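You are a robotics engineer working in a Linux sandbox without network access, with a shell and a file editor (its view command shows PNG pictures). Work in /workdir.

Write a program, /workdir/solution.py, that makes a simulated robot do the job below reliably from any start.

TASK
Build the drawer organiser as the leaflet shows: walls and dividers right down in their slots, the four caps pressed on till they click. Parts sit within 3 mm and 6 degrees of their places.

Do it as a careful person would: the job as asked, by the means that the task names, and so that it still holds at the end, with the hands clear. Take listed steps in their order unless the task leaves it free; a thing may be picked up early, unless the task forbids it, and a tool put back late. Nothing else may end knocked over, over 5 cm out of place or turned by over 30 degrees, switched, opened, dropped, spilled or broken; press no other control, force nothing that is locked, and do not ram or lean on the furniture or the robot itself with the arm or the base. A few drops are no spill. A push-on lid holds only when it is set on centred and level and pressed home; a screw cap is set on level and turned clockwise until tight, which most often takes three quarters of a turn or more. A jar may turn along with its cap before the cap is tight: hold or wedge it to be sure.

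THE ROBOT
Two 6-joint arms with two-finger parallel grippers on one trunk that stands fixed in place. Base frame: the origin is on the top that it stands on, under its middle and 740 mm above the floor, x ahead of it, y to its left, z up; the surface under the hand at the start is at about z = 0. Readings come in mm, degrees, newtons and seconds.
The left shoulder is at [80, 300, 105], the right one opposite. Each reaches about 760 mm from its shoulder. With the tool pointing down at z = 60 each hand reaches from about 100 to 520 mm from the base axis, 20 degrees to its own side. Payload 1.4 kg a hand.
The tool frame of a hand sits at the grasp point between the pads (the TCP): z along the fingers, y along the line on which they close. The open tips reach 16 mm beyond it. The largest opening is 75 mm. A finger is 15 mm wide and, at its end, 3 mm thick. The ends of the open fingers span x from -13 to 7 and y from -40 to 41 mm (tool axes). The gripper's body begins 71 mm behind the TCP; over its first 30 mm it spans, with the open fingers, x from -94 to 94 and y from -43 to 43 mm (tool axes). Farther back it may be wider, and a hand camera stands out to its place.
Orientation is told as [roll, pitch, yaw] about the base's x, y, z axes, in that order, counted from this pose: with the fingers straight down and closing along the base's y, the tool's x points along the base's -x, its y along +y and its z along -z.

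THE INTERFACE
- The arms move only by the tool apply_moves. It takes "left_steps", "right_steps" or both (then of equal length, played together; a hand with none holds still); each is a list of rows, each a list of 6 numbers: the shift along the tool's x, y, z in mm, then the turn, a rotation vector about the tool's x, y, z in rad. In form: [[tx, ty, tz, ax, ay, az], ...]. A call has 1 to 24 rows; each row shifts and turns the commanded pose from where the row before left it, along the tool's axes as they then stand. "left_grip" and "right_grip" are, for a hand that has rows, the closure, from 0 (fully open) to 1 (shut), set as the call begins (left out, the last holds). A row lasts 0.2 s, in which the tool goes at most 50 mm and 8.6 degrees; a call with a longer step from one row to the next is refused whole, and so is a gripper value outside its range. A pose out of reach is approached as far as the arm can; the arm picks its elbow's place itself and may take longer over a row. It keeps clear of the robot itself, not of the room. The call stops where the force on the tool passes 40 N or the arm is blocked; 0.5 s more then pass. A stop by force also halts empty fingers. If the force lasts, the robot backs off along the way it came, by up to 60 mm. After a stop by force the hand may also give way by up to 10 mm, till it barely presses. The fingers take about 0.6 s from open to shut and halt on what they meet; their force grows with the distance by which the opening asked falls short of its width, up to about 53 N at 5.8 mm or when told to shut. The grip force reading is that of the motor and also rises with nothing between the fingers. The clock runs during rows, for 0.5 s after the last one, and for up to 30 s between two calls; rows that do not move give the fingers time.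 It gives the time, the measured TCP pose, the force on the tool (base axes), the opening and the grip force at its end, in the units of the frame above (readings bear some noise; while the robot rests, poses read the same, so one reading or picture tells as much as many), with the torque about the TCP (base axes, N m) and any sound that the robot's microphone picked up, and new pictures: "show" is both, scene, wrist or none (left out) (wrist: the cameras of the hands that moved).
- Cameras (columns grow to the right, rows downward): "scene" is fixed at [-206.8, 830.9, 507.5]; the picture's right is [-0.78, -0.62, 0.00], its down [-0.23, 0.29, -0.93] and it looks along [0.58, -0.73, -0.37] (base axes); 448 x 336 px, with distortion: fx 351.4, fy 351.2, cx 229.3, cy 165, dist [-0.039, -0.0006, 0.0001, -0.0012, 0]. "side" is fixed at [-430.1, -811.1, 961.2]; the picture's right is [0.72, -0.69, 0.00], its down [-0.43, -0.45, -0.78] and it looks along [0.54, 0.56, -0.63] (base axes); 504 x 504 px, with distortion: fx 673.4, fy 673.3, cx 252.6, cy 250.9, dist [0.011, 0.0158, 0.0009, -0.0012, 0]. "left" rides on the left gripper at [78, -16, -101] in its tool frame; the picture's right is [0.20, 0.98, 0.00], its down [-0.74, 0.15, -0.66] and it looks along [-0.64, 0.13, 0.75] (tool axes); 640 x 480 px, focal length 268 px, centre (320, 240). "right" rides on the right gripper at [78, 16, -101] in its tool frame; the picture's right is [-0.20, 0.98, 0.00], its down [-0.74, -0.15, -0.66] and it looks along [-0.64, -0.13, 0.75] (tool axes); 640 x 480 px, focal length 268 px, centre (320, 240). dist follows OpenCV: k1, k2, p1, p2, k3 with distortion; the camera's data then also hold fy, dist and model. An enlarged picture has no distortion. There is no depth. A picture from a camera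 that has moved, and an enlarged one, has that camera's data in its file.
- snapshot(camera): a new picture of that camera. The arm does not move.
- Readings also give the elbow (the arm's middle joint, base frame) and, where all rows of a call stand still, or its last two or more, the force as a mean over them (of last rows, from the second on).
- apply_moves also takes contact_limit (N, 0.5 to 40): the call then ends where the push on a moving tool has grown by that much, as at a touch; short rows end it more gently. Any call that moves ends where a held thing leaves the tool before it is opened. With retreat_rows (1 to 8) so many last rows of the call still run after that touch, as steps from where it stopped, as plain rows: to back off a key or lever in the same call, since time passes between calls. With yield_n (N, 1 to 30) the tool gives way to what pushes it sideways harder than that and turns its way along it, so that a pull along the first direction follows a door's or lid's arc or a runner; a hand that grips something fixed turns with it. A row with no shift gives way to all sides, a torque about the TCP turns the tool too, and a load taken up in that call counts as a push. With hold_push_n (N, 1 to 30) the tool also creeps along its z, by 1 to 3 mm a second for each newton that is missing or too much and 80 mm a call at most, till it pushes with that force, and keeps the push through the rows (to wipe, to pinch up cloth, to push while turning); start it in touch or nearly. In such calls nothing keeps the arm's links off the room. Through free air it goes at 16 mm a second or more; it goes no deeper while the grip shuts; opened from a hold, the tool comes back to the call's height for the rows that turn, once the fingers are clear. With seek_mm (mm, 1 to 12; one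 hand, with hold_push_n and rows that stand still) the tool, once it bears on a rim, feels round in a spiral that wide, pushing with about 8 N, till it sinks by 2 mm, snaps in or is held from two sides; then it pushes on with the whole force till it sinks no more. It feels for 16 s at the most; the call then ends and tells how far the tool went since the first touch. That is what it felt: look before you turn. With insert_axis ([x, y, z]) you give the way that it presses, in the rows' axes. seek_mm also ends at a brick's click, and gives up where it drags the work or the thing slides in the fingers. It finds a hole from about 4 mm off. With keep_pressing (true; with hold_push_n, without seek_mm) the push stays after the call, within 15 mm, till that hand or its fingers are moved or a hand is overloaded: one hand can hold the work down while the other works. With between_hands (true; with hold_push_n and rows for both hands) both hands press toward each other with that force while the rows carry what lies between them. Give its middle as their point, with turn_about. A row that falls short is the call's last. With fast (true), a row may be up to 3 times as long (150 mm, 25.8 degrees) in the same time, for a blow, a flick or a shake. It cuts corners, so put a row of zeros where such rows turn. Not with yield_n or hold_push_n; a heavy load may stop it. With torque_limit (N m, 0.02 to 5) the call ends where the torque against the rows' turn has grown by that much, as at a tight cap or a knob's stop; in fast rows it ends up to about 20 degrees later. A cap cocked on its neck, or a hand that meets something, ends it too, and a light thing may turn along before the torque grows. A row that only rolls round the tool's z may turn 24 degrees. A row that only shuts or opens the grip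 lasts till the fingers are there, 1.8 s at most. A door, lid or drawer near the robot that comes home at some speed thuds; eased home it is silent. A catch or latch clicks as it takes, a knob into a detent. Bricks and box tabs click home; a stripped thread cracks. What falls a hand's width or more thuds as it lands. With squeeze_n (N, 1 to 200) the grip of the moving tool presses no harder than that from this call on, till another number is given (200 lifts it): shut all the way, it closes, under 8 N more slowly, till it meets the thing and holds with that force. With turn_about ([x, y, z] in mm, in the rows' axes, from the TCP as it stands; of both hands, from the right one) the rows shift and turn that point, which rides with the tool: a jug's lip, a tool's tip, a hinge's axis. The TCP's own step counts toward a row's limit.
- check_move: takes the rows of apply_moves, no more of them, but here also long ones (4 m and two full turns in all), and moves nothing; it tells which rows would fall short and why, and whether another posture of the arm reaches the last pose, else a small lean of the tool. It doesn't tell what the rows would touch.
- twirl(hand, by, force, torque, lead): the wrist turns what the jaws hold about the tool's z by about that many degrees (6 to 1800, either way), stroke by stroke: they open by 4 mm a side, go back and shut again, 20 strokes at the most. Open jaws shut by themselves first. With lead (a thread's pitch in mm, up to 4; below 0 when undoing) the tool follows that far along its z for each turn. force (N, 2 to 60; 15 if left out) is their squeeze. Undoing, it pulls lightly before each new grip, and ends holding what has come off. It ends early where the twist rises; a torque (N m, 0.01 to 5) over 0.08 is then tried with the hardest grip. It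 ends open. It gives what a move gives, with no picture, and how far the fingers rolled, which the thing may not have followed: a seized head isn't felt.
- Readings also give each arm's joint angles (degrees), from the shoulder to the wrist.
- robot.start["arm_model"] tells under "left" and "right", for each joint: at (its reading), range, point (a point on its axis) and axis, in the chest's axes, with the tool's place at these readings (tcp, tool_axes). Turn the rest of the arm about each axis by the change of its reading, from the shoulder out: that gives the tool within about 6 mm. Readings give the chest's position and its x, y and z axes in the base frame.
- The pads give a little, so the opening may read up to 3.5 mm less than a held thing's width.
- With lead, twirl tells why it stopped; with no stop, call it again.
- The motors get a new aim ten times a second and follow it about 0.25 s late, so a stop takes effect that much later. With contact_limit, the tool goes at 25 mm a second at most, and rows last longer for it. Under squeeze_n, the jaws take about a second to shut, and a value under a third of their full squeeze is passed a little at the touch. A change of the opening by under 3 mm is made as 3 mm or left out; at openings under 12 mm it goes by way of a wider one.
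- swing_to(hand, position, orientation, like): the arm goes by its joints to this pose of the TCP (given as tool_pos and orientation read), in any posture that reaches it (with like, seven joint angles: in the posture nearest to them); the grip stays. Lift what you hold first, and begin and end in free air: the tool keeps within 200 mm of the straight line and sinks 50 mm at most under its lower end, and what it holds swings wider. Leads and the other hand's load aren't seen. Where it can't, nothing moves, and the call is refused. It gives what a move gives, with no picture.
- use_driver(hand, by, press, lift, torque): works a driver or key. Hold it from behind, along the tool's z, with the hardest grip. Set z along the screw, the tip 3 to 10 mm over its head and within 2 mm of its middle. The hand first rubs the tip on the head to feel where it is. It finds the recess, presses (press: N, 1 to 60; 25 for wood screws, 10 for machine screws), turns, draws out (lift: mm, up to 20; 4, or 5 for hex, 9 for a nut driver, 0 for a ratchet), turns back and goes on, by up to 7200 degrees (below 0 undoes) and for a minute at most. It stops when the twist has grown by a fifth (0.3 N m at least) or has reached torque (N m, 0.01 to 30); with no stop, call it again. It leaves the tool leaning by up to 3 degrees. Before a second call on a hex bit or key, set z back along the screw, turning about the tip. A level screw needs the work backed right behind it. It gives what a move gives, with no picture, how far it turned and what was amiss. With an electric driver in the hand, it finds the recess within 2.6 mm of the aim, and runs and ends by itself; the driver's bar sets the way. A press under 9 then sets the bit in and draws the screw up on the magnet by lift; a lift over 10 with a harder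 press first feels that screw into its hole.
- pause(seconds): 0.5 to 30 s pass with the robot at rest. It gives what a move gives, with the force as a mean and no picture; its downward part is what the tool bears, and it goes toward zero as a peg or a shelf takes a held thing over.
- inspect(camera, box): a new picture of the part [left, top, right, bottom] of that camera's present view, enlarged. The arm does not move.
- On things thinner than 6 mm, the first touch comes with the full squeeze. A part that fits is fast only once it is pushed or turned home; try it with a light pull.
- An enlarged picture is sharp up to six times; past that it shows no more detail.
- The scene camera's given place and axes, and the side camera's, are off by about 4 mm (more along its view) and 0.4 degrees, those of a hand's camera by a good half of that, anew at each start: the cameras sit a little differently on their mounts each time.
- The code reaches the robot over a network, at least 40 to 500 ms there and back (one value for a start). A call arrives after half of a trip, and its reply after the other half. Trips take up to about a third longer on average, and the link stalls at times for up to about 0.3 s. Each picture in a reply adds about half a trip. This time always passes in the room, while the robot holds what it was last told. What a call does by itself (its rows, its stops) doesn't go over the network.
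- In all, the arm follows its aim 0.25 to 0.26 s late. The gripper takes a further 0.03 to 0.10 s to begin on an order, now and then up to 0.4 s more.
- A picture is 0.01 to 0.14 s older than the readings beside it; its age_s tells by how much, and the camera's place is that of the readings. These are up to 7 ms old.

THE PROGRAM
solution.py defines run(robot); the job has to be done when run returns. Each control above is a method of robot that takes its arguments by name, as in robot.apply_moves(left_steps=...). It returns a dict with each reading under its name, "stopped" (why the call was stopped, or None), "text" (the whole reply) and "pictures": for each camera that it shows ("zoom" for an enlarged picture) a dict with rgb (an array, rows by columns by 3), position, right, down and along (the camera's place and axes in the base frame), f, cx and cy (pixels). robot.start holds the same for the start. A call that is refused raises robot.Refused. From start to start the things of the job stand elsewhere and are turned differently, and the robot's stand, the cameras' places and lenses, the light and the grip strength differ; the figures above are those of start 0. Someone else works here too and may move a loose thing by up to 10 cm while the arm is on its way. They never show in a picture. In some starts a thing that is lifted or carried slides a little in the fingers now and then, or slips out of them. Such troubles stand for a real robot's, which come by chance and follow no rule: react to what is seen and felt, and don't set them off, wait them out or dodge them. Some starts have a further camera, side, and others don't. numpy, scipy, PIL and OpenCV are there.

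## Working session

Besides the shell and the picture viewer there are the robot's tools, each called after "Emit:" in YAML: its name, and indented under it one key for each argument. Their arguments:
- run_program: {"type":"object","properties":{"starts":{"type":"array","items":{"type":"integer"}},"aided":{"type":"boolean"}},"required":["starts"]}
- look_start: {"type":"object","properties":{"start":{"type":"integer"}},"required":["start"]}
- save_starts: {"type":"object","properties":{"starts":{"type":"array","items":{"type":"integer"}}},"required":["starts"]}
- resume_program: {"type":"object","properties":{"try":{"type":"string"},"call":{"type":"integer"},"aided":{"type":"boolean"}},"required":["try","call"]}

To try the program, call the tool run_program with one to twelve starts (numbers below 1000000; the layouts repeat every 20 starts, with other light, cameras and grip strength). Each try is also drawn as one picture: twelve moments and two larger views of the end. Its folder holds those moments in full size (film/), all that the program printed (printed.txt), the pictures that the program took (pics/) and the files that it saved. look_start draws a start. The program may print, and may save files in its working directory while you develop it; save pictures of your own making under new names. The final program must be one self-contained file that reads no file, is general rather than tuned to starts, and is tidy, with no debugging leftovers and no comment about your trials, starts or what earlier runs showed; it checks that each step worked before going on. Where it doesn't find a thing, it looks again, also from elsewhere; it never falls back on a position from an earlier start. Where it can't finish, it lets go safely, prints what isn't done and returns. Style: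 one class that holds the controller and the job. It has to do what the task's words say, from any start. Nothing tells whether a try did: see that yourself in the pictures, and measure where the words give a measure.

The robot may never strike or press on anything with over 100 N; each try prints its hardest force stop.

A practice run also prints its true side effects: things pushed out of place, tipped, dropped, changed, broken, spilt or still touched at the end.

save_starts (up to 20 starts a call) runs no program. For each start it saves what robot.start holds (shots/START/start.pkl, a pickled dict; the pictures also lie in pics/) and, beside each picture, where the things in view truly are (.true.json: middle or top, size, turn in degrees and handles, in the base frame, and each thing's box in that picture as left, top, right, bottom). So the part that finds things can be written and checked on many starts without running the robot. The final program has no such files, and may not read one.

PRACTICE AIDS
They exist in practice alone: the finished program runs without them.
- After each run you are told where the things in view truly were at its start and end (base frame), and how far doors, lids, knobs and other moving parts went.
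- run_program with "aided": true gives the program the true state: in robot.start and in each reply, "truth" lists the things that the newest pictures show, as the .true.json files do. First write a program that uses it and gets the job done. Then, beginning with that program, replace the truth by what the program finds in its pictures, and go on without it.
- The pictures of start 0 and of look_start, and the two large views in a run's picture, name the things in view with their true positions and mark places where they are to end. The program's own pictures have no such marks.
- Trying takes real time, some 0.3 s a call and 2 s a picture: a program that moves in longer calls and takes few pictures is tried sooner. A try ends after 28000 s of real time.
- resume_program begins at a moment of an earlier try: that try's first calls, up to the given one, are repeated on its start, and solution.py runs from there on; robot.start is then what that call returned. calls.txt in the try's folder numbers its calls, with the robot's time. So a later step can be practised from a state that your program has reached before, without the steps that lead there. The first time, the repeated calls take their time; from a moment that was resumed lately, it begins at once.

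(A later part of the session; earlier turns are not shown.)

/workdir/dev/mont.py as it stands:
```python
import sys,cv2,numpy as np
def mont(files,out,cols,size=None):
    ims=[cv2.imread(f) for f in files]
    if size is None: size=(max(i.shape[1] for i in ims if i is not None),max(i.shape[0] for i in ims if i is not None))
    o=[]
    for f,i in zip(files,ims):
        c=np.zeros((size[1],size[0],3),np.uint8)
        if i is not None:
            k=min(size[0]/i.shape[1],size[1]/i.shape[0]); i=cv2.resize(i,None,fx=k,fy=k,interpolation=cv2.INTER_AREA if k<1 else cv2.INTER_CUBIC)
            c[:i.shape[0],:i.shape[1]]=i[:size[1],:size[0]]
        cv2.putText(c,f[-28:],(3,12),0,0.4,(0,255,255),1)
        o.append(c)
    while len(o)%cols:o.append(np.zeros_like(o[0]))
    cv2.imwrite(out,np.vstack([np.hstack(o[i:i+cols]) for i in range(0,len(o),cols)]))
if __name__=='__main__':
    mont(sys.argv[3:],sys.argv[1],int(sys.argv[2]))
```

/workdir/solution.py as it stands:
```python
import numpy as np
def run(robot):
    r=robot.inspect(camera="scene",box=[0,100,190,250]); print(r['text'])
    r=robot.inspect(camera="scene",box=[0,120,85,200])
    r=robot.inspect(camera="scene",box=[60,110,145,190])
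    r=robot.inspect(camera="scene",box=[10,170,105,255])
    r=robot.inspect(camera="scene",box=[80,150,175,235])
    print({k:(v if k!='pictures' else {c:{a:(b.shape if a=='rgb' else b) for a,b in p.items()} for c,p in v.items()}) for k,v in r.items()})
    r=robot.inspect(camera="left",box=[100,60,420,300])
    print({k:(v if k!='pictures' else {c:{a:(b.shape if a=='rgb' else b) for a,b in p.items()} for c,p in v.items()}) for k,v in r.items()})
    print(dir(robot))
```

Emit:
run_program:
  starts: [1]
  aided: true

```text
start 1: the program ran to its end; ended at 3 s after 6 calls; force stops 0; side effects: none; picture: runs/002_start1/film.png
truly, at the start (base frame, mm): organiser bottom middle [351.0, 23.0, 6.0], turned -177.0 degrees; corner post middle [405.0, 448.0, 41.0], turned -90.0 degrees; corner post middle [390.0, 201.0, 32.0], turned -43.0 degrees; corner post middle [405.0, 324.0, 41.0], turned -90.0 degrees; corner post middle [405.0, 262.0, 41.0], turned -90.0 degrees; long organiser wall middle [248.0, 355.0, 37.0], turned -90.0 degrees; short organiser wall middle [335.0, -160.0, 37.0], turned 0.0 degrees; long organiser wall middle [294.0, 355.0, 37.0], turned -90.0 degrees; short organiser wall middle [335.0, -208.0, 37.0], turned 0.0 degrees; long divider middle [340.0, 355.0, 37.0], turned -90.0 degrees; cross divider middle [335.0, -256.0, 37.0], turned 0.0 degrees; cross divider middle [334.0, -304.0, 37.0], turned 0.0 degrees; cross divider middle [334.0, -352.0, 37.0], turned 0.0 degrees; post cap middle [496.0, 455.0, 18.0], turned -170.0 degrees; post cap middle [431.0, 376.0, 18.0], turned 86.0 degrees; post cap middle [470.0, 324.0, 19.0], turned -90.0 degrees
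truly, at the end (base frame, mm): organiser bottom middle [351.0, 23.0, 6.0], turned -177.0 degrees; corner post middle [405.0, 448.0, 41.0], turned -90.0 degrees; corner post middle [390.0, 201.0, 32.0], turned -43.0 degrees; corner post middle [405.0, 324.0, 41.0], turned -90.0 degrees; corner post middle [405.0, 262.0, 41.0], turned -90.0 degrees; long organiser wall middle [248.0, 355.0, 37.0], turned -90.0 degrees; short organiser wall middle [335.0, -160.0, 37.0], turned 0.0 degrees; long organiser wall middle [294.0, 355.0, 37.0], turned -90.0 degrees; short organiser wall middle [335.0, -208.0, 37.0], turned 0.0 degrees; long divider middle [340.0, 355.0, 37.0], turned -90.0 degrees; cross divider middle [335.0, -256.0, 37.0], turned 0.0 degrees; cross divider middle [334.0, -304.0, 37.0], turned 0.0 degrees; cross divider middle [334.0, -352.0, 37.0], turned 0.0 degrees; post cap middle [496.0, 455.0, 18.0], turned -170.0 degrees; post cap middle [431.0, 376.0, 18.0], turned 86.0 degrees; post cap middle [470.0, 324.0, 19.0], turned -90.0 degrees
324.0, 41.0], 'size': [24.0, 24.0, 64.0], 'yaw': -90.0, 'tilt': 0, 'foot_top_z': [10.0, 73.0]}, {'name': 'corner post', 'centre': [405.0, 262.0, 41.0], 'size': [24.0, 24.0, 64.0], 'yaw': -90.0, 'tilt': 0, 'foot_top_z': [10.0, 73.0]}, {'name': 'long organiser wall', 'centre': [248.0, 355.0, 37.0], 'size': [233.0, 6.0, 55.0], 'yaw': -90.0, 'tilt': 0, 'foot_top_z': [9.0, 64.0]}, {'name': 'short organiser wall', 'centre': [335.0, -160.0, 37.0], 'size': [163.0, 6.0, 55.0], 'yaw': 0.0, 'tilt': 0, 'foot_top_z': [9.0, 64.0]}, {'name': 'long organiser wall', 'centre': [294.0, 355.0, 37.0], 'size': [233.0, 6.0, 55.0], 'yaw': -90.0, 'tilt': 0, 'foot_top_z': [9.0, 64.0]}, {'name': 'short organiser wall', 'centre': [335.0, -208.0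, 37.0], 'size': [163.0, 6.0, 55.0], 'yaw': 0.0, 'tilt': 0, 'foot_top_z': [9.0, 64.0]}, {'name': 'long divider', 'centre': [340.0, 355.0, 37.0], 'size': [252.0, 6.0, 55.0], 'yaw': -90.0, 'tilt': 0, 'foot_top_z': [9.0, 64.0]}, {'name': 'cross divider', 'centre': [335.0, -256.0, 37.0], 'size': [182.0, 6.0, 55.0], 'yaw': 0.0, 'tilt': 0, 'foot_top_z': [9.0, 64.0]}, {'name': 'cross divider', 'centre': [334.0, -304.0, 37.0], 'size': [182.0, 6.0, 55.0], 'yaw': 0.0, 'tilt': 0, 'foot_top_z': [9.0, 64.0]}, {'name': 'cross divider', 'centre': [334.0, -352.0, 37.0], 'size': [182.0, 6.0, 55.0], 'yaw': 0.0, 'tilt': 0, 'foot_top_z': [9.0, 64.0]}, {'name': 'post cap', 'centre': [496.0, 455.0, 18.0], 'size': [24.0, 24.0, 17.0], 'yaw': -170.0, 'tilt': 4, 'foot_top_z': [8.0, 27.0]}, {'name': 'post cap', 'centre': [431.0, 376.0, 18.0], 'size': [24.0, 24.0, 17.0], 'yaw': 86.0, 'tilt': 0, 'foot_top_z': [9.0, 26.0]}, {'name': 'post cap', 'centre': [470.0, 324.0, 19.0], 'size': [24.0, 24.0, 17.0], 'yaw': -90.0, 'tilt': 0, 'foot_top_z': [10.0, 27.0]}], 'pictures': {'zoom': {'position': array([322. , 281. , 213.9]), 'right': array([-0.2011,  0.9796, -0.0036]), 'down': array([0.7488, 0.1561, 0.6441]), 'along': array([ 0.6315,  0.1268, -0.7649]), 'f': 536.0, 'cx': 440.0, 'cy': 360.0, 'age_s': 0.034, 'rgb': (480, 640, 3)}}}
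['Refused', '__class__', '__delattr__', '__dict__', '__dir__', '__doc__', '__eq__', '__firstlineno__', '__format__', '__ge__', '__getattr__', '__getattribute__', '__getstate__', '__gt__', '__hash__', '__init__', '__init_subclass__', '__le__', '__lt__', '__module__', '__ne__', '__new__', '__reduce__', '__reduce_ex__', '__repr__', '__setattr__', '__sizeof__', '__static_attributes__', '__str__', '__subclasshook__', '__weakref__', '_answer', '_n', 'start']
```

```bash
cd /workdir; ls -R runs/002_start1 | head -50; cat runs/002_start1/calls.txt; head -c 1500 runs/002_start1/printed.txt; python3 dev/mont.py dev/m.png 3 runs/002_start1/pics/*zoom*.png
```

```text
runs/002_start1:
calls.txt
film
film.png
pics
printed.txt
solution.py

runs/002_start1/film:
00_0s.png
01_0s.png
02_0s.png
03_0s.png
04_0s.png
05_0s.png
06_3s.png
07_3s.png
08_3s.png
09_3s.png
10_3s.png
11_3s.png

runs/002_start1/pics:
000_left.json
000_left.png
000_right.json
000_right.png
000_scene.json
000_scene.png
000_side.json
000_side.png
001_zoom.json
001_zoom.png
002_zoom.json
002_zoom.png
003_zoom.json
003_zoom.png
004_zoom.json
004_zoom.png
005_zoom.json
005_zoom.png
006_zoom.json
006_zoom.png
1 0.2 s inspect
2 0.7 s inspect
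3 1.2 s inspect
4 1.6 s inspect
5 2.1 s inspect
6 2.6 s inspect
2.19 times; it has an f, cx and cy of its own
{'stopped': None, 'text': '3.89 times; it has an f, cx and cy of its own', '3.89 times; it has an f, cx and cy of its own': '', 'truth': [{'name': 'organiser bottom', 'centre': [351.0, 23.0, 6.0], 'size': [270.0, 200.0, 12.0], 'yaw': -177.0, 'tilt': 0, 'foot_top_z': [0.0, 12.0]}, {'name': 'corner post', 'centre': [405.0, 448.0, 41.0], 'size': [24.0, 24.0, 64.0], 'yaw': -90.0, 'tilt': 0, 'foot_top_z': [10.0, 73.0]}, {'name': 'corner post', 'centre': [390.0, 201.0, 32.0], 'size': [24.0, 24.0, 64.0], 'yaw': -43.0, 'tilt': 0, 'foot_top_z': [0.0, 64.0]}, {'name': 'corner post', 'centre': [405.0, 324.0, 41.0], 'size': [24.0, 24.0, 64.0], 'yaw': -90.0, 'tilt': 0, 'foot_top_z': [10.0, 73.0]}, {'name': 'corner post', 'centre': [405.0, 262.0, 41.0], 'size': [24.0, 24.0, 64.0], 'yaw': -90.0, 'tilt': 0, 'foot_top_z': [10.0, 73.0]}, {'name': 'long organiser wall', 'centre': [248.0, 355.0, 37.0], 'size': [233.0, 6.0, 55.0], 'yaw': -90.0, 'tilt': 0, 'foot_top_z': [9.0, 64.0]}, {'name': 'short organiser wall', 'centre': [335.0, -160.0, 37.0], 'size': [163.0, 6.0, 55.0], 'yaw': 0.0, 'tilt': 0, 'foot_top_z': [9.0, 64.0]}, {'name': 'long organiser wall', 'centre': [294.0, 355.0, 37.0], 'size': [233.0, 6.0, 55.0], 'yaw': -90.0, 'tilt': 0, 'foot_top_z': [9.0, 64.0]}, {'name': 'short organiser wall', 'centre': [335.0, -208.0, 37.0], 'size': [163.0, 6.0, 55.0], 'yaw': 0.0, 'tilt': 0, 'foot_top_z': [9.0, 64.0]}, {'name': 'long divider', 'centre': [340.0,
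```

View /workdir/dev/m.png

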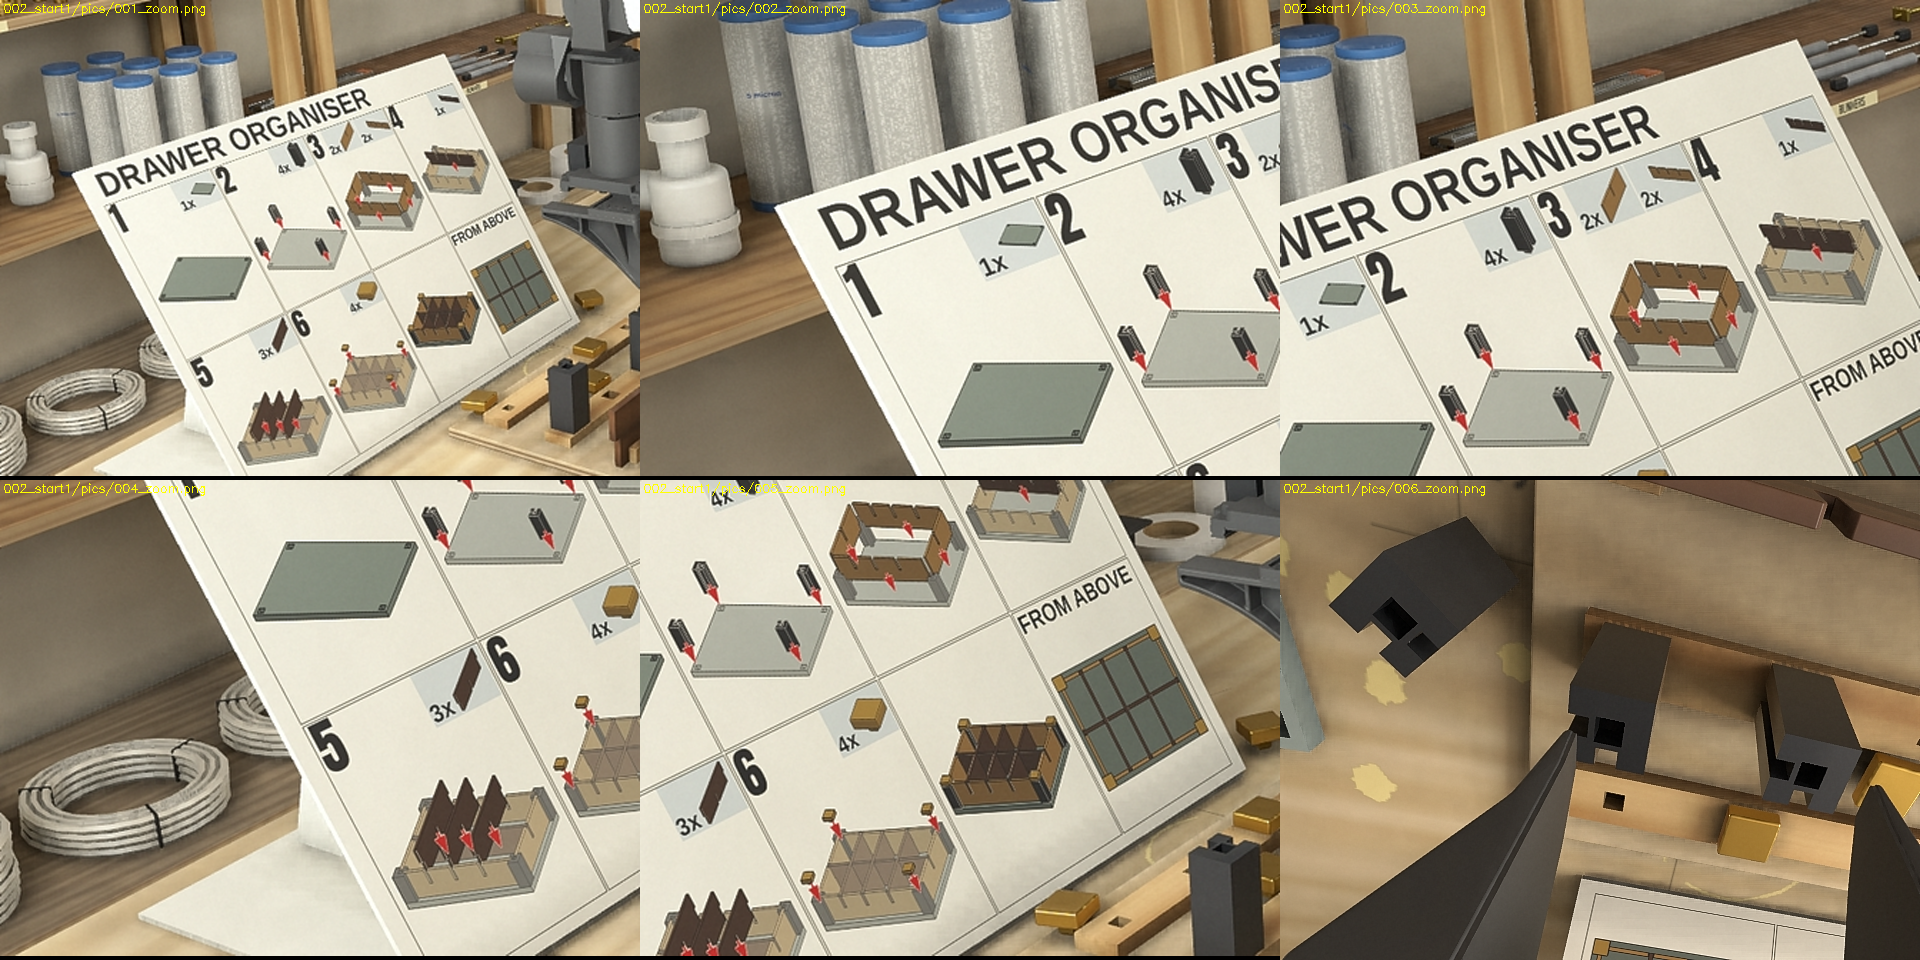

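```bash
cd /workdir; cat > dev/base0.py <<'E'
import numpy as np, pickle, time
from scipy.spatial.transform import Rotation as Rot
R0=np.diag([-1.,1,-1])
def ori2R(o): return Rot.from_euler('xyz',o,degrees=True).as_matrix()@R0
def R2ori(R): return Rot.from_matrix(R@R0).as_euler('xyz',degrees=True)
class Ex:
    def __init__(s,robot):
        s.r=robot; s.last=robot.start; s.log=[]
    def pose(s,h): return np.array(s.last[h+'_tool_pos']),ori2R(s.last[h+'_orientation'])
    def call(s,name,**k):
        r=getattr(s.r,name)(**k)
        if 'left_tool_pos' in r: s.last=r
        s.log.append((name,k,{a:b for a,b in r.items() if a!='pictures'}))
        return r
    def show(s,h,tag=''):
        l=s.last
        print(tag,l['time'],l[h+'_tool_pos'],l[h+'_orientation'],'F',l[h+'_force'],l[h+'_moment'],'w',l[h+'_grip_width'],l[h+'_joint angles'],l['stopped'])
    def delta(s,h,dp,dR=np.eye(3),n=None,pad=0,**k):
        p,R=s.pose(h)
        rv=Rot.from_matrix(R.T@dR@R).as_rotvec()
        if n is None: n=int(max(1,np.ceil(np.linalg.norm(dp)/30),np.ceil(np.linalg.norm(rv)/0.12)))
        rows=[];Rc=R
        for i in range(n):
            rows.append([*(Rc.T@np.asarray(dp,float)/n),*(rv/n)]); Rc=Rc@Rot.from_rotvec(rv/n).as_matrix()
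        rows=[[float(x) for x in r] for r in rows]+[[0.]*6]*pad
        return s.call('apply_moves',**{h+'_steps':rows},**k)
    def goto(s,h,p,o,**k):
        p0,Rc=s.pose(h)
        return s.delta(h,np.array(p)-p0,ori2R(o)@Rc.T,**k)
    def save(s): pickle.dump(s.log,open('log.pkl','wb'))
E
cat dev/base0.py - > solution.py <<'E'
def run(robot):
    t0=time.time()
    e=Ex(robot); h='left'; e.show(h)
    import os; print(os.getcwd(), os.cpu_count())
    for i in range(2): r=e.delta(h,[0,0,0]); e.show(h,'zero')
    print(r['text'])
    e.delta(h,[0,0,60]); e.show(h,'up60')
    e.delta(h,[0,0,0]); e.show(h,'zero')
    e.delta(h,[-60,-200,0]); e.show(h,'over')
    for ax in range(3):
        for sg in (1,-1):
            for i in range(8):
                d=np.zeros(3); d[ax]=sg*1.5
                e.delta(h,d); e.show(h,f'ax{ax} {sg}')
    print(time.time()-t0)
    for i in range(3):
        for d in ([20,0,0],[-20,0,0],[0,20,0],[0,-20,0],[0,0,20],[0,0,-20]):
            e.delta(h,d,pad=i); e.show(h,f'{d}')
    print(time.time()-t0)
    r=robot.check_move(left_steps=[[-400,0,0,0,0,0]]); print(r)
    e.save()
E
```

```text
(no output)
```

Emit:
run_program:
  starts: [1]

```text
start 1: the program ran to its end; ended at 79 s after 72 calls; force stops 0; side effects: none; picture: runs/003_start1/film.png
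truly, at the start (base frame, mm): organiser bottom middle [351.0, 23.0, 6.0], turned -177.0 degrees; corner post middle [405.0, 448.0, 41.0], turned -90.0 degrees; corner post middle [390.0, 201.0, 32.0], turned -43.0 degrees; corner post middle [405.0, 324.0, 41.0], turned -90.0 degrees; corner post middle [405.0, 262.0, 41.0], turned -90.0 degrees; long organiser wall middle [248.0, 355.0, 37.0], turned -90.0 degrees; short organiser wall middle [335.0, -160.0, 37.0], turned 0.0 degrees; long organiser wall middle [294.0, 355.0, 37.0], turned -90.0 degrees; short organiser wall middle [335.0, -208.0, 37.0], turned 0.0 degrees; long divider middle [340.0, 355.0, 37.0], turned -90.0 degrees; cross divider middle [335.0, -256.0, 37.0], turned 0.0 degrees; cross divider middle [334.0, -304.0, 37.0], turned 0.0 degrees; cross divider middle [334.0, -352.0, 37.0], turned 0.0 degrees; post cap middle [496.0, 455.0, 18.0], turned -170.0 degrees; post cap middle [431.0, 376.0, 18.0], turned 86.0 degrees; post cap middle [470.0, 324.0, 19.0], turned -90.0 degrees
truly, at the end (base frame, mm): organiser bottom middle [351.0, 23.0, 6.0], turned -177.0 degrees; corner post middle [405.0, 448.0, 41.0], turned -90.0 degrees; corner post middle [390.0, 201.0, 32.0], turned -43.0 degrees; corner post middle [405.0, 324.0, 41.0], turned -90.0 degrees; corner post middle [405.0, 262.0, 41.0], turned -90.0 degrees; long organiser wall middle [248.0, 355.0, 37.0], turned -90.0 degrees; short organiser wall middle [335.0, -160.0, 37.0], turned 0.0 degrees; long organiser wall middle [294.0, 355.0, 37.0], turned -90.0 degrees; short organiser wall middle [335.0, -208.0, 37.0], turned 0.0 degrees; long divider middle [340.0, 355.0, 37.0], turned -90.0 degrees; cross divider middle [335.0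, -256.0, 37.0], turned 0.0 degrees; cross divider middle [334.0, -304.0, 37.0], turned 0.0 degrees; cross divider middle [334.0, -352.0, 37.0], turned 0.0 degrees; post cap middle [496.0, 455.0, 18.0], turned -170.0 degrees; post cap middle [431.0, 376.0, 18.0], turned 86.0 degrees; post cap middle [470.0, 324.0, 19.0], turned -90.0 degrees
, 0, 20] 61.7 [337.5, 98.6, 159.5] [-1.4, -0.5, 0.0] F [2.9, -1.5, 2.3] [-0.01, 0.04, 0.04] w 75.0 [31.7, 24.1, 0.0, 67.3, 87.4, 89.1, 31.7] None
[0, 0, -20] 62.8 [335.3, 97.7, 136.8] [-0.8, 0.5, -0.2] F [3.0, -2.2, 1.5] [0.06, 0.05, -0.04] w 75.0 [31.9, 24.0, 0.0, 72.7, 83.2, 89.1, 31.8] None
[20, 0, 0] 64.0 [355.4, 95.9, 140.1] [-1.3, -0.5, -0.1] F [-1.6, 0.8, -1.2] [-0.02, -0.03, 0.02] w 75.0 [30.6, 27.7, 0.0, 66.5, 84.8, 89.1, 30.6] None
[-20, 0, 0] 65.2 [335.7, 98.3, 137.3] [-0.7, 0.5, -0.1] F [0.9, -0.5, 0.5] [-0.02, 0.03, 0.04] w 75.0 [31.9, 24.2, 0.0, 72.5, 83.4, 89.1, 31.7] None
[0, 20, 0] 66.5 [335.5, 116.3, 138.2] [-0.7, 0.5, -0.2] F [1.3, -0.8, 2.2] [0.02, 0.0, -0.02] w 75.0 [29.6, 21.8, 0.0, 75.6, 82.6, 89.1, 29.4] None
[0, -20, 0] 67.7 [336.5, 97.1, 139.6] [-1.2, -0.3, -0.1] F [-0.5, 0.9, 0.0] [-0.02, -0.02, -0.01] w 75.0 [32.0, 23.6, 0.0, 72.6, 82.9, 89.1, 31.8] None
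[0, 0, 20] 68.9 [336.5, 96.7, 159.7] [-1.4, -0.5, -0.2] F [-0.9, 0.4, -0.2] [0.03, 0.01, 0.01] w 75.0 [32.0, 24.3, 0.0, 67.0, 87.6, 89.1, 31.9] None
[0, 0, -20] 70.2 [335.1, 96.7, 137.2] [-0.8, 0.4, -0.2] F [0.9, -1.8, 0.8] [0.0, 0.01, 0.01] w 75.0 [32.1, 24.2, 0.0, 72.5, 83.3, 89.1, 32.0] None
[20, 0, 0] 71.6 [354.9, 95.4, 139.1] [-1.3, -0.4, -0.1] F [-1.7, 0.6, -0.7] [-0.06, -0.04, 0.0] w 75.0 [30.8, 27.7, 0.0, 66.7, 84.6, 89.1, 30.6] None
[-20, 0, 0] 73.0 [336.2, 98.3, 137.3] [-0.8, 0.5, -0.1] F [1.7, -0.3, 0.3] [0.03, 0.05, 0.02] w 75.0 [31.8, 24.2, 0.0, 72.4, 83.4, 89.1, 31.7] None
[0, 20, 0] 74.5 [334.9, 115.9, 137.7] [-0.8, 0.4, -0.1] F [0.7, -1.3, 0.4] [0.01, 0.04, 0.02] w 75.0 [29.6, 21.6, 0.0, 75.9, 82.4, 89.1, 29.5] None
[0, -20, 0] 75.9 [335.3, 96.3, 140.9] [-1.3, -0.4, -0.2] F [-0.6, 0.5, -0.4] [-0.03, -0.03, -0.02] w 75.0 [32.2, 23.3, 0.0, 72.7, 83.0, 89.1, 32.0] None
[0, 0, 20] 77.3 [336.0, 96.3, 160.2] [-1.4, -0.5, -0.2] F [-1.6, 0.6, -0.5] [-0.03, -0.01, -0.01] w 75.0 [32.1, 24.3, 0.0, 66.9, 87.7, 89.1, 32.0] None
[0, 0, -20] 78.8 [333.9, 97.1, 136.3] [-0.7, 0.7, -0.2] F [1.8, -1.1, -0.6] [0.02, 0.06, -0.02] w 75.0 [32.2, 24.1, 0.0, 72.8, 83.3, 89.1, 32.0] None
42.66532015800476
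{'stopped': None, 'text': 'left hand would fall short: row 1 (row 1: joint 4 at its end (1 is at the shoulder); short by 356.0 mm and 0.0 degrees; no clear posture reaches the last pose from here)', 'left hand would fall short': 'row 1 (row 1: joint 4 at its end (1 is at the shoulder); short by 356.0 mm and 0.0 degrees; no clear posture reaches the last pose from here)', 'pictures': {}}
```

```bash
cd /workdir; d=$(ls -d runs/* | tail -1); ls $d; cut -c1-175 $d/printed.txt | sed 's/ w 75.0//; s/None//'
```

```text
calls.txt
film
film.png
log.pkl
pics
printed.txt
solution.py
 0.0 [398.3, 296.0, 112.3] [-0.4, 0.9, -0.1] F [1.2, -0.1, -0.2] [0.01, -0.04, -0.03] [0.4, 25.5, 0.0, 76.2, 79.1, 89.6, 0.4] 
/workdir/runs/003_start1 2
zero 0.9 [398.3, 295.8, 112.3] [-0.4, 0.9, -0.1] F [0.4, -0.1, 0.0] [0.0, -0.02, 0.03] [0.5, 25.5, 0.0, 76.2, 79.1, 89.6, 0.4] 
zero 2.0 [398.3, 295.8, 112.3] [-0.4, 0.9, -0.1] F [0.5, -0.2, 0.0] [0.01, 0.06, -0.02] [0.5, 25.5, 0.0, 76.2, 79.1, 89.6, 0.4] 
time: 2.0
left_tool_pos: [398.3, 295.8, 112.3]
left_orientation: [-0.4, 0.9, -0.1]
left_force: [0.5, -0.2, 0.0]
left_mean force: [0.43, -0.32, 0.23]
left_moment: [0.01, 0.06, -0.02]
left_grip_width: 75.0
left_gripper_force: 0.1
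left_joint angles: [0.5, 25.5, 0.0, 76.2, 79.1, 89.6, 0.4]
left_elbow: [194.0, 299.1, 343.1]
right_tool_pos: [398.2, -295.9, 119.1]
right_orientation: [0.4, 1.8, 0.1]
right_force: [0.1, 0.6, 0.7]
right_mean force: [0.11, -0.14, -0.12]
right_moment: [0.03, 0.02, 0.01]
right_grip_width: 75.0
right_gripper_force: 0.0
right_joint angles: [0.4, 26.6, 0.0, 73.3, 81.9, 89.6, 0.3]
right_elbow: [198.1, -299.2, 341.1]
left joints allow a turn about the tool's z of: [120.0, -120.0]
chest position: [-0.1, -0.1, 104.9]
chest axes: [[1.0, 0.0, 0.0], [0.0, 1.0, 0.0], [0.0, 0.0, 1.0]]
up60 3.3 [397.5, 295.7, 150.7] [-0.4, 0.3, -0.1] F [5.8, 0.2, 2.5] [0.04, 0.0, -0.03] [0.5, 25.9, 0.0, 66.8, 87.6, 89.6, 0.4] 
zero 4.3 [397.1, 295.8, 150.4] [-0.4, 0.5, -0.1] F [1.0, -0.1, 0.4] [0.02, 0.01, 0.01] [0.5, 26.0, 0.0, 66.8, 87.7, 89.6, 0.4] 
over 6.6 [337.4, 96.0, 150.4] [-1.0, 0.4, -0.1] F [-0.3, 0.9, -0.3] [-0.02, 0.0, -0.03] [32.0, 25.1, 0.0, 68.1, 86.6, 89.0, 31.8] 
ax0 1 7.6 [338.8, 95.6, 151.5] [-0.9, 0.5, -0.1] F [-1.3, 0.9, -0.7] [-0.04, -0.01, -0.02] [31.9, 25.7, 0.0, 67.0, 87.3, 89.0, 31.8] 
ax0 1 8.7 [340.1, 96.5, 151.4] [-0.9, 0.6, 0.1] F [-4.9, 1.9, -3.2] [-0.01, -0.05, 0.01] [31.7, 25.9, 0.0, 66.8, 87.3, 89.0, 31.7] 
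ax0 1 9.7 [341.3, 95.2, 151.1] [-0.9, 0.5, 0.0] F [-0.9, 0.6, -0.2] [-0.02, 0.01, 0.02] [31.8, 26.2, 0.0, 66.3, 87.4, 89.0, 31.8] 
ax0 1 10.7 [341.8, 95.2, 150.7] [-0.9, 0.5, 0.0] F [-2.0, 0.8, -1.9] [-0.04, -0.01, 0.04] [31.7, 26.3, 0.0, 66.2, 87.4, 89.0, 31.7] 
ax0 1 11.8 [343.7, 94.0, 150.6] [-0.9, 0.5, 0.0] F [-2.5, 1.2, -1.9] [-0.06, 0.0, 0.01] [31.7, 26.9, 0.0, 65.5, 87.6, 89.0, 31.7] 
ax0 1 12.8 [344.7, 93.5, 150.1] [-1.0, 0.4, 0.0] F [-0.8, 1.4, -1.3] [-0.03, -0.02, 0.01] [31.7, 27.1, 0.0, 65.2, 87.5, 89.0, 31.7] 
ax0 1 13.8 [346.2, 93.5, 149.8] [-1.0, 0.4, 0.0] F [-1.4, 1.1, -0.5] [-0.06, -0.02, -0.01] [31.6, 27.4, 0.0, 64.8, 87.6, 89.0, 31.6] 
ax0 1 14.9 [347.6, 93.3, 149.6] [-1.0, 0.4, 0.0] F [-0.7, 1.4, -1.1] [-0.04, -0.05, 0.01] [31.5, 27.8, 0.0, 64.3, 87.8, 89.0, 31.5] 
ax0 -1 15.9 [347.4, 93.4, 149.9] [-1.0, 0.4, 0.0] F [3.0, -2.3, 1.6] [0.0, 0.03, -0.02] [31.5, 27.7, 0.0, 64.3, 87.8, 89.0, 31.5] 
ax0 -1 16.9 [346.2, 93.9, 149.2] [-0.8, 0.7, 0.0] F [1.5, -0.6, 1.4] [-0.05, 0.01, -0.02] [31.5, 27.7, 0.0, 64.6, 87.9, 89.0, 31.5] 
ax0 -1 18.0 [345.0, 94.5, 148.7] [-0.7, 0.9, 0.0] F [0.8, -1.2, 0.4] [-0.02, 0.01, 0.03] [31.6, 27.6, 0.0, 65.0, 87.8, 89.0, 31.5] 
ax0 -1 19.0 [343.7, 94.4, 149.1] [-0.7, 0.9, -0.1] F [1.7, 0.2, 1.0] [-0.01, 0.02, -0.01] [31.7, 27.3, 0.0, 65.2, 87.9, 89.0, 31.6] 
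ax0 -1 20.1 [341.6, 95.1, 148.6] [-0.6, 1.1, -0.1] F [3.8, -2.7, 2.4] [0.01, 0.02, -0.06] [31.8, 26.9, 0.0, 65.9, 87.8, 89.0, 31.7] 
ax0 -1 21.1 [340.9, 95.8, 149.2] [-0.5, 1.1, -0.1] F [1.5, -0.4, 0.2] [0.0, -0.01, 0.01] [31.7, 26.8, 0.0, 66.0, 87.8, 89.0, 31.6] 
ax0 -1 22.2 [339.5, 95.5, 149.6] [-0.5, 1.1, -0.1] F [2.6, -1.8, 1.9] [0.02, 0.04, -0.03] [31.9, 26.5, 0.0, 66.4, 87.8, 89.0, 31.8] 
ax0 -1 23.2 [338.1, 95.7, 149.2] [-0.5, 1.1, -0.1] F [3.7, -2.1, 2.9] [0.02, 0.08, 0.0] [32.0, 26.2, 0.0, 66.9, 87.6, 89.0, 31.9] 
ax1 1 24.2 [337.0, 96.8, 150.3] [-0.5, 1.1, 0.0] F [1.4, -0.7, 0.4] [0.03, 0.04, -0.01] [31.9, 25.8, 0.0, 67.3, 87.6, 89.0, 31.9] 
ax1 1 25.3 [337.2, 97.3, 150.1] [-0.5, 1.2, 0.0] F [1.1, -2.1, 0.8] [0.01, 0.02, -0.03] [31.8, 25.8, 0.0, 67.3, 87.6, 89.0, 31.8] 
ax1 1 26.3 [336.6, 98.5, 149.6] [-0.4, 1.2, 0.0] F [1.6, -1.7, 1.4] [-0.02, 0.01, 0.03] [31.7, 25.6, 0.0, 67.7, 87.5, 89.0, 31.7] 
ax1 1 27.4 [336.8, 100.1, 149.3] [-0.4, 1.2, 0.0] F [0.7, -0.2, 0.5] [0.0, 0.03, 0.02] [31.5, 25.4, 0.0, 68.1, 87.3, 89.0, 31.5] 
ax1 1 28.4 [337.0, 101.6, 149.1] [-0.4, 1.2, 0.0] F [2.1, 0.1, 0.7] [0.01, 0.08, 0.01] [31.3, 25.2, 0.0, 68.5, 87.2, 89.0, 31.3] 
ax1 1 29.4 [336.2, 103.2, 149.0] [-0.5, 1.2, 0.0] F [3.4, -2.4, 2.4] [-0.02, 0.03, 0.0] [31.2, 24.8, 0.0, 69.0, 87.0, 89.0, 31.2] 
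ax1 1 30.5 [336.4, 104.5, 149.7] [-0.5, 1.2, 0.1] F [2.2, -1.1, 0.2] [-0.04, 0.03, 0.0] [31.0, 24.7, 0.0, 69.0, 87.0, 89.0, 31.0] 
ax1 1 31.5 [336.6, 105.7, 149.2] [-0.4, 1.2, 0.1] F [1.4, -0.2, 1.3] [-0.03, 0.0, 0.02] [30.7, 24.6, 0.0, 69.3, 87.0, 89.0, 30.8] 
ax1 -1 32.6 [336.4, 105.2, 149.2] [-0.4, 1.2, 0.0] F [2.0, -1.3, 0.8] [0.01, 0.06, -0.01] [30.8, 24.6, 0.0, 69.3, 86.9, 89.0, 30.8] 
ax1 -1 33.6 [336.2, 104.7, 149.3] [-0.4, 1.2, -0.1] F [-0.3, 0.7, -0.5] [-0.01, 0.01, 0.0] [30.9, 24.6, 0.0, 69.2, 87.0, 89.0, 30.9] 
ax1 -1 34.6 [336.0, 104.0, 149.4] [-0.4, 1.2, -0.1] F [0.9, 0.2, -0.5] [0.01, 0.04, 0.01] [31.0, 24.6, 0.0, 69.2, 87.0, 89.0, 31.0] 
ax1 -1 35.7 [336.5, 102.7, 150.7] [-0.6, 0.9, -0.1] F [-0.9, 0.6, -0.8] [-0.05, 0.04, -0.03] [31.2, 24.6, 0.0, 68.8, 87.0, 89.0, 31.1] 
ax1 -1 36.8 [336.8, 101.5, 151.2] [-0.7, 0.7, -0.1] F [-1.6, 2.0, 0.2] [0.0, 0.04, -0.03] [31.3, 24.7, 0.0, 68.6, 87.0, 89.0, 31.3] 
ax1 -1 37.8 [337.0, 99.4, 151.0] [-0.8, 0.7, -0.1] F [-2.0, 1.4, -1.6] [-0.01, 0.01, 0.03] [31.6, 24.9, 0.0, 68.2, 87.0, 89.0, 31.5] 
ax1 -1 38.8 [337.5, 97.2, 151.7] [-0.9, 0.4, -0.1] F [0.0, 1.4, -1.0] [-0.03, 0.02, 0.03] [31.8, 25.1, 0.0, 67.7, 87.0, 89.0, 31.7] 
ax1 -1 39.9 [337.7, 95.9, 152.6] [-0.8, 0.6, -0.1] F [-1.8, 1.8, -3.0] [-0.02, -0.07, -0.06] [32.0, 25.5, 0.0, 67.2, 87.4, 89.0, 31.9] 
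ax2 1 40.9 [338.2, 95.8, 152.5] [-0.9, 0.4, -0.1] F [-1.3, 1.6, -0.2] [-0.04, -0.01, 0.01] [31.9, 25.4, 0.0, 67.2, 87.3, 89.0, 31.9] 
ax2 1 42.0 [338.0, 96.4, 153.0] [-0.8, 0.5, 0.0] F [-1.5, 1.6, -1.1] [-0.03, 0.0, 0.0] [31.9, 25.5, 0.0, 66.9, 87.6, 89.0, 31.9] 
ax2 1 43.0 [337.7, 96.2, 153.1] [-0.8, 0.4, -0.1] F [2.0, -0.8, 0.5] [-0.02, 0.04, -0.02] [32.0, 25.4, 0.0, 67.1, 87.4, 89.1, 31.9] 
ax2 1 44.0 [337.5, 96.4, 153.0] [-0.8, 0.5, -0.1] F [2.7, 0.0, 1.1] [-0.01, 0.03, -0.02] [32.0, 25.4, 0.0, 67.1, 87.5, 89.1, 31.9] 
ax2 1 45.1 [337.3, 97.0, 153.1] [-0.7, 0.6, 0.0] F [-2.5, 1.6, -2.0] [-0.06, -0.06, 0.04] [31.9, 25.4, 0.0, 67.0, 87.7, 89.1, 31.9] 
ax2 1 46.2 [337.2, 96.0, 153.2] [-0.8, 0.5, -0.1] F [0.2, -0.6, -0.2] [-0.03, 0.01, -0.05] [32.0, 25.4, 0.0, 67.0, 87.6, 89.1, 31.9] 
ax2 1 47.2 [336.8, 96.1, 154.9] [-1.1, 0.1, -0.1] F [4.0, -2.8, 2.3] [0.06, 0.05, 0.02] [32.0, 24.9, 0.0, 67.3, 87.4, 89.0, 31.9] 
ax2 1 48.3 [336.5, 96.2, 154.6] [-0.9, 0.2, -0.1] F [1.1, -0.8, -0.1] [-0.02, 0.0, 0.01] [32.1, 25.0, 0.0, 67.3, 87.5, 89.1, 32.0] 
ax2 -1 49.3 [336.1, 95.7, 153.9] [-0.9, 0.3, -0.1] F [3.8, -1.7, 2.8] [0.01, 0.05, -0.01] [32.1, 24.9, 0.0, 67.4, 87.4, 89.1, 32.0] 
ax2 -1 50.4 [336.0, 96.2, 152.0] [-0.8, 0.4, -0.1] F [1.9, -0.4, 1.2] [0.0, 0.04, -0.02] [32.1, 24.9, 0.0, 67.9, 87.0, 89.1, 32.0] 
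ax2 -1 51.4 [335.7, 96.8, 150.3] [-0.8, 0.5, -0.1] F [0.9, -0.8, 0.4] [0.01, 0.04, -0.01] [32.1, 24.8, 0.0, 68.6, 86.6, 89.1, 32.0] 
ax2 -1 52.4 [336.7, 97.5, 148.3] [-0.8, 0.4, 0.1] F [4.1, -2.3, 2.3] [0.01, 0.04, 0.0] [31.9, 24.8, 0.0, 69.0, 86.1, 89.1, 32.0] 
ax2 -1 53.4 [335.6, 96.5, 147.0] [-0.8, 0.5, -0.1] F [1.2, -0.3, 1.0] [0.0, 0.06, 0.0] [32.1, 24.6, 0.0, 69.6, 85.7, 89.1, 32.0] 
ax2 -1 54.5 [335.7, 96.9, 144.9] [-0.8, 0.5, 0.0] F [1.6, -1.0, 0.7] [-0.01, -0.02, 0.05] [32.0, 24.6, 0.0, 70.1, 85.4, 89.1, 32.0] 
ax2 -1 55.5 [335.5, 95.8, 144.0] [-0.8, 0.4, -0.1] F [4.3, -1.9, 1.9] [0.02, 0.05, -0.06] [32.2, 24.5, 0.0, 70.4, 85.0, 89.1, 32.1] 
ax2 -1 56.5 [335.6, 96.1, 142.4] [-0.8, 0.5, -0.1] F [1.6, 0.0, 1.1] [-0.02, 0.03, -0.03] [32.2, 24.6, 0.0, 70.7, 84.7, 89.1, 32.0] 
31.802640199661255
[20, 0, 0] 57.6 [354.9, 95.0, 144.5] [-1.2, -0.2, -0.1] F [-5.5, 1.8, -2.7] [-0.02, -0.04, 0.08] [30.8, 28.3, 0.0, 64.6, 86.3, 89.1, 30.7] 
[-20, 0, 0] 58.6 [335.4, 98.1, 141.5] [-0.8, 0.4, -0.1] F [3.0, -1.6, 2.3] [0.05, 0.08, -0.03] [31.9, 24.2, 0.0, 71.5, 84.3, 89.1, 31.8] 
[0, 20, 0] 59.6 [335.0, 116.3, 142.9] [-0.8, 0.4, -0.1] F [4.6, -4.1, 2.5] [-0.01, 0.01, 0.04] [29.5, 21.7, 0.0, 74.7, 83.5, 89.1, 29.4] 
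[0, -20, 0] 60.7 [336.4, 97.5, 144.5] [-1.2, -0.3, -0.1] F [-1.9, 1.9, -1.9] [-0.04, 0.0, -0.04] [31.9, 23.7, 0.0, 71.4, 84.1, 89.1, 31.8] 
[0, 0, 20] 61.7 [337.5, 98.6, 159.5] [-1.4, -0.5, 0.0] F [2.9, -1.5, 2.3] [-0.01, 0.04, 0.04] [31.7, 24.1, 0.0, 67.3, 87.4, 89.1, 31.7] 
[0, 0, -20] 62.8 [335.3, 97.7, 136.8] [-0.8, 0.5, -0.2] F [3.0, -2.2, 1.5] [0.06, 0.05, -0.04] [31.9, 24.0, 0.0, 72.7, 83.2, 89.1, 31.8] 
[20, 0, 0] 64.0 [355.4, 95.9, 140.1] [-1.3, -0.5, -0.1] F [-1.6, 0.8, -1.2] [-0.02, -0.03, 0.02] [30.6, 27.7, 0.0, 66.5, 84.8, 89.1, 30.6] 
[-20, 0, 0] 65.2 [335.7, 98.3, 137.3] [-0.7, 0.5, -0.1] F [0.9, -0.5, 0.5] [-0.02, 0.03, 0.04] [31.9, 24.2, 0.0, 72.5, 83.4, 89.1, 31.7] 
[0, 20, 0] 66.5 [335.5, 116.3, 138.2] [-0.7, 0.5, -0.2] F [1.3, -0.8, 2.2] [0.02, 0.0, -0.02] [29.6, 21.8, 0.0, 75.6, 82.6, 89.1, 29.4] 
[0, -20, 0] 67.7 [336.5, 97.1, 139.6] [-1.2, -0.3, -0.1] F [-0.5, 0.9, 0.0] [-0.02, -0.02, -0.01] [32.0, 23.6, 0.0, 72.6, 82.9, 89.1, 31.8] 
[0, 0, 20] 68.9 [336.5, 96.7, 159.7] [-1.4, -0.5, -0.2] F [-0.9, 0.4, -0.2] [0.03, 0.01, 0.01] [32.0, 24.3, 0.0, 67.0, 87.6, 89.1, 31.9] 
[0, 0, -20] 70.2 [335.1, 96.7, 137.2] [-0.8, 0.4, -0.2] F [0.9, -1.8, 0.8] [0.0, 0.01, 0.01] [32.1, 24.2, 0.0, 72.5, 83.3, 89.1, 32.0] 
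[20, 0, 0] 71.6 [354.9, 95.4, 139.1] [-1.3, -0.4, -0.1] F [-1.7, 0.6, -0.7] [-0.06, -0.04, 0.0] [30.8, 27.7, 0.0, 66.7, 84.6, 89.1, 30.6] 
[-20, 0, 0] 73.0 [336.2, 98.3, 137.3] [-0.8, 0.5, -0.1] F [1.7, -0.3, 0.3] [0.03, 0.05, 0.02] [31.8, 24.2, 0.0, 72.4, 83.4, 89.1, 31.7] 
[0, 20, 0] 74.5 [334.9, 115.9, 137.7] [-0.8, 0.4, -0.1] F [0.7, -1.3, 0.4] [0.01, 0.04, 0.02] [29.6, 21.6, 0.0, 75.9, 82.4, 89.1, 29.5] 
[0, -20, 0] 75.9 [335.3, 96.3, 140.9] [-1.3, -0.4, -0.2] F [-0.6, 0.5, -0.4] [-0.03, -0.03, -0.02] [32.2, 23.3, 0.0, 72.7, 83.0, 89.1, 32.0] 
[0, 0, 20] 77.3 [336.0, 96.3, 160.2] [-1.4, -0.5, -0.2] F [-1.6, 0.6, -0.5] [-0.03, -0.01, -0.01] [32.1, 24.3, 0.0, 66.9, 87.7, 89.1, 32.0] 
[0, 0, -20] 78.8 [333.9, 97.1, 136.3] [-0.7, 0.7, -0.2] F [1.8, -1.1, -0.6] [0.02, 0.06, -0.02] [32.2, 24.1, 0.0, 72.8, 83.3, 89.1, 32.0] 
42.66532015800476
{'stopped': , 'text': 'left hand would fall short: row 1 (row 1: joint 4 at its end (1 is at the shoulder); short by 356.0 mm and 0.0 degrees; no clear posture reaches the
```

```bash
cd /workdir; cat dev/base0.py - > solution.py <<'E'
def proj(c,P):
    d=np.array(P)-c['position']; z=d@c['along']
    return np.array([c['cx']+c['f']*(d@c['right'])/z,c['cy']+c['f']*(d@c['down'])/z]),z
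def run(robot):
    e=Ex(robot)
    def zoom(h,c,P,w):
        (u,v),z=proj(c,P); hw=max(53.4,w/2*268/z); hh=hw*.75
        u=np.clip(u,hw,640-hw); v=np.clip(v,hh,480-hh)
        r=robot.inspect(camera=h,box=[int(u-hw),int(v-hh),int(u+hw),int(v+hh)])
    h='left'
    robot.inspect(camera=h,box=[30,15,200,142])
    robot.inspect(camera=h,box=[300,65,430,165])
    robot.inspect(camera=h,box=[255,205,362,285])
    e.goto(h,[400,296,140],[0,0,0])
    c=e.goto(h,[400,170,110],[0,0,0],show='wrist')['pictures'][h]
    zoom(h,c,[384,166,24],110)
    c=e.goto(h,[450,200,110],[0,0,-60],show='wrist')['pictures'][h]
    zoom(h,c,[384,166,24],110)
    c=e.goto(h,[330,100,110],[0,0,60],show='wrist')['pictures'][h]
    zoom(h,c,[384,166,24],110)
    e.goto(h,[330,100,140],[0,0,0])
    c=e.goto(h,[230,355,130],[0,0,0],show='wrist')['pictures'][h]
    zoom(h,c,[248,355,40],260)
    zoom(h,c,[248,270,40],90)
    c=e.goto(h,[405,448,125],[0,0,0],show='wrist')['pictures'][h]
    zoom(h,c,[405,448,73],50)
    c=e.goto(h,[470,448,125],[0,0,0],show='wrist')['pictures'][h]
    zoom(h,c,[405,448,73],40)
    h='right'
    e.goto(h,[400,-296,140],[0,0,0])
    c=e.goto(h,[296,-350,120],[0,0,90],show='wrist')['pictures'][h]
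    zoom(h,c,[296,-358,40],220)
    c=e.goto(h,[283,-140,120],[0,0,-90],show='wrist')['pictures'][h]
    zoom(h,c,[283,-167,40],200)
    c=e.goto(h,[250,-75,80],[0,0,0],show='wrist')['pictures'][h]
    zoom(h,c,[238,-75,12],50)
    e.save()
E
```

```text
(no output)
```

Emit:
run_program:
  starts: [2]

```text
start 2: the program crashed; ended at 29 s after 22 calls; force stops 0; side effects: none; picture: runs/004_start2/film.png
truly, at the start (base frame, mm): organiser bottom middle [325.0, 47.0, 6.0], turned 91.0 degrees; corner post middle [405.0, 448.0, 41.0], turned -90.0 degrees; corner post middle [470.0, 234.0, 41.0], turned -148.0 degrees; corner post middle [369.0, 308.0, 38.0], turned -5.0 degrees; corner post middle [384.0, 166.0, 24.0], turned 30.0 degrees; long organiser wall middle [248.0, 355.0, 37.0], turned -90.0 degrees; short organiser wall middle [283.0, -167.0, 37.0], turned 4.0 degrees; long organiser wall middle [294.0, 355.0, 37.0], turned -90.0 degrees; short organiser wall middle [286.0, -214.0, 37.0], turned 4.0 degrees; long divider middle [338.0, 355.0, 37.0], turned -90.0 degrees; cross divider middle [289.0, -262.0, 37.0], turned 4.0 degrees; cross divider middle [293.0, -310.0, 37.0], turned 4.0 degrees; cross divider middle [296.0, -358.0, 37.0], turned 4.0 degrees; post cap middle [470.0, 448.0, 19.0], turned -90.0 degrees; post cap middle [446.0, 361.0, 17.0], turned 33.0 degrees; post cap middle [494.0, 306.0, 17.0], turned 55.0 degrees
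truly, at the end (base frame, mm): organiser bottom middle [325.0, 47.0, 6.0], turned 91.0 degrees; corner post middle [405.0, 448.0, 41.0], turned -90.0 degrees; corner post middle [470.0, 234.0, 41.0], turned -148.0 degrees; corner post middle [369.0, 308.0, 38.0], turned -5.0 degrees; corner post middle [384.0, 166.0, 24.0], turned 30.0 degrees; long organiser wall middle [248.0, 355.0, 37.0], turned -90.0 degrees; short organiser wall middle [283.0, -167.0, 37.0], turned 4.0 degrees; long organiser wall middle [294.0, 355.0, 37.0], turned -90.0 degrees; short organiser wall middle [286.0, -214.0, 37.0], turned 4.0 degrees; long divider middle [338.0, 355.0, 37.0], turned -90.0 degrees; cross divider middle [289.0, -262.0, 37.0], turned 4.0 degrees; cross divider middle [293.0, -310.0, 37.0], turned 4.0 degrees; cross divider middle [296.0, -358.0, 37.0], turned 4.0 degrees; post cap middle [470.0, 448.0, 19.0], turned -90.0 degrees; post cap middle [446.0, 361.0, 17.0], turned 33.0 degrees; post cap middle [494.0, 306.0, 17.0], turned 55.0 degrees
Traceback (most recent call last):
  File "solution.py", line 63, in run
    c=e.goto(h,[283,-140,120],[0,0,-90],show='wrist')['pictures'][h]
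      ~~~~~~^^^^^^^^^^^^^^^^^^^^^^^^^^^^^^^^^^^^^^^^^
  File "solution.py", line 29, in goto
    return s.delta(h,np.array(p)-p0,ori2R(o)@Rc.T,**k)
           ~~~~~~~^^^^^^^^^^^^^^^^^^^^^^^^^^^^^^^^^^^^
  File "solution.py", line 26, in delta
    return s.call('apply_moves',**{h+'_steps':rows},**k)
           ~~~~~~^^^^^^^^^^^^^^^^^^^^^^^^^^^^^^^^^^^^^^^
  File "solution.py", line 11, in call
    r=getattr(s.r,name)(**k)
Refused: the rows must be a list of 1 to 24 entries
```

```bash
cd /workdir; d=$(ls -d runs/* | tail -1); ls $d/pics/*.png | tr '\n' ' '; z=($d/pics/*zoom.png); python3 dev/mont.py dev/m.png 3 ${z[@]:0:6};  python3 dev/mont.py dev/m2.png 3 ${z[@]:6:9}
```

```text
runs/004_start2/pics/000_left.png runs/004_start2/pics/000_right.png runs/004_start2/pics/000_scene.png runs/004_start2/pics/000_side.png runs/004_start2/pics/001_zoom.png runs/004_start2/pics/002_zoom.png runs/004_start2/pics/003_zoom.png runs/004_start2/pics/005_left.png runs/004_start2/pics/006_zoom.png runs/004_start2/pics/007_left.png runs/004_start2/pics/009_zoom.png runs/004_start2/pics/010_left.png runs/004_start2/pics/011_zoom.png runs/004_start2/pics/014_left.png runs/004_start2/pics/016_zoom.png runs/004_start2/pics/017_zoom.png runs/004_start2/pics/018_left.png runs/004_start2/pics/019_zoom.png runs/004_start2/pics/020_left.png runs/004_start2/pics/021_zoom.png runs/004_start2/pics/024_right.png runs/004_start2/pics/025_zoom.png 
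```

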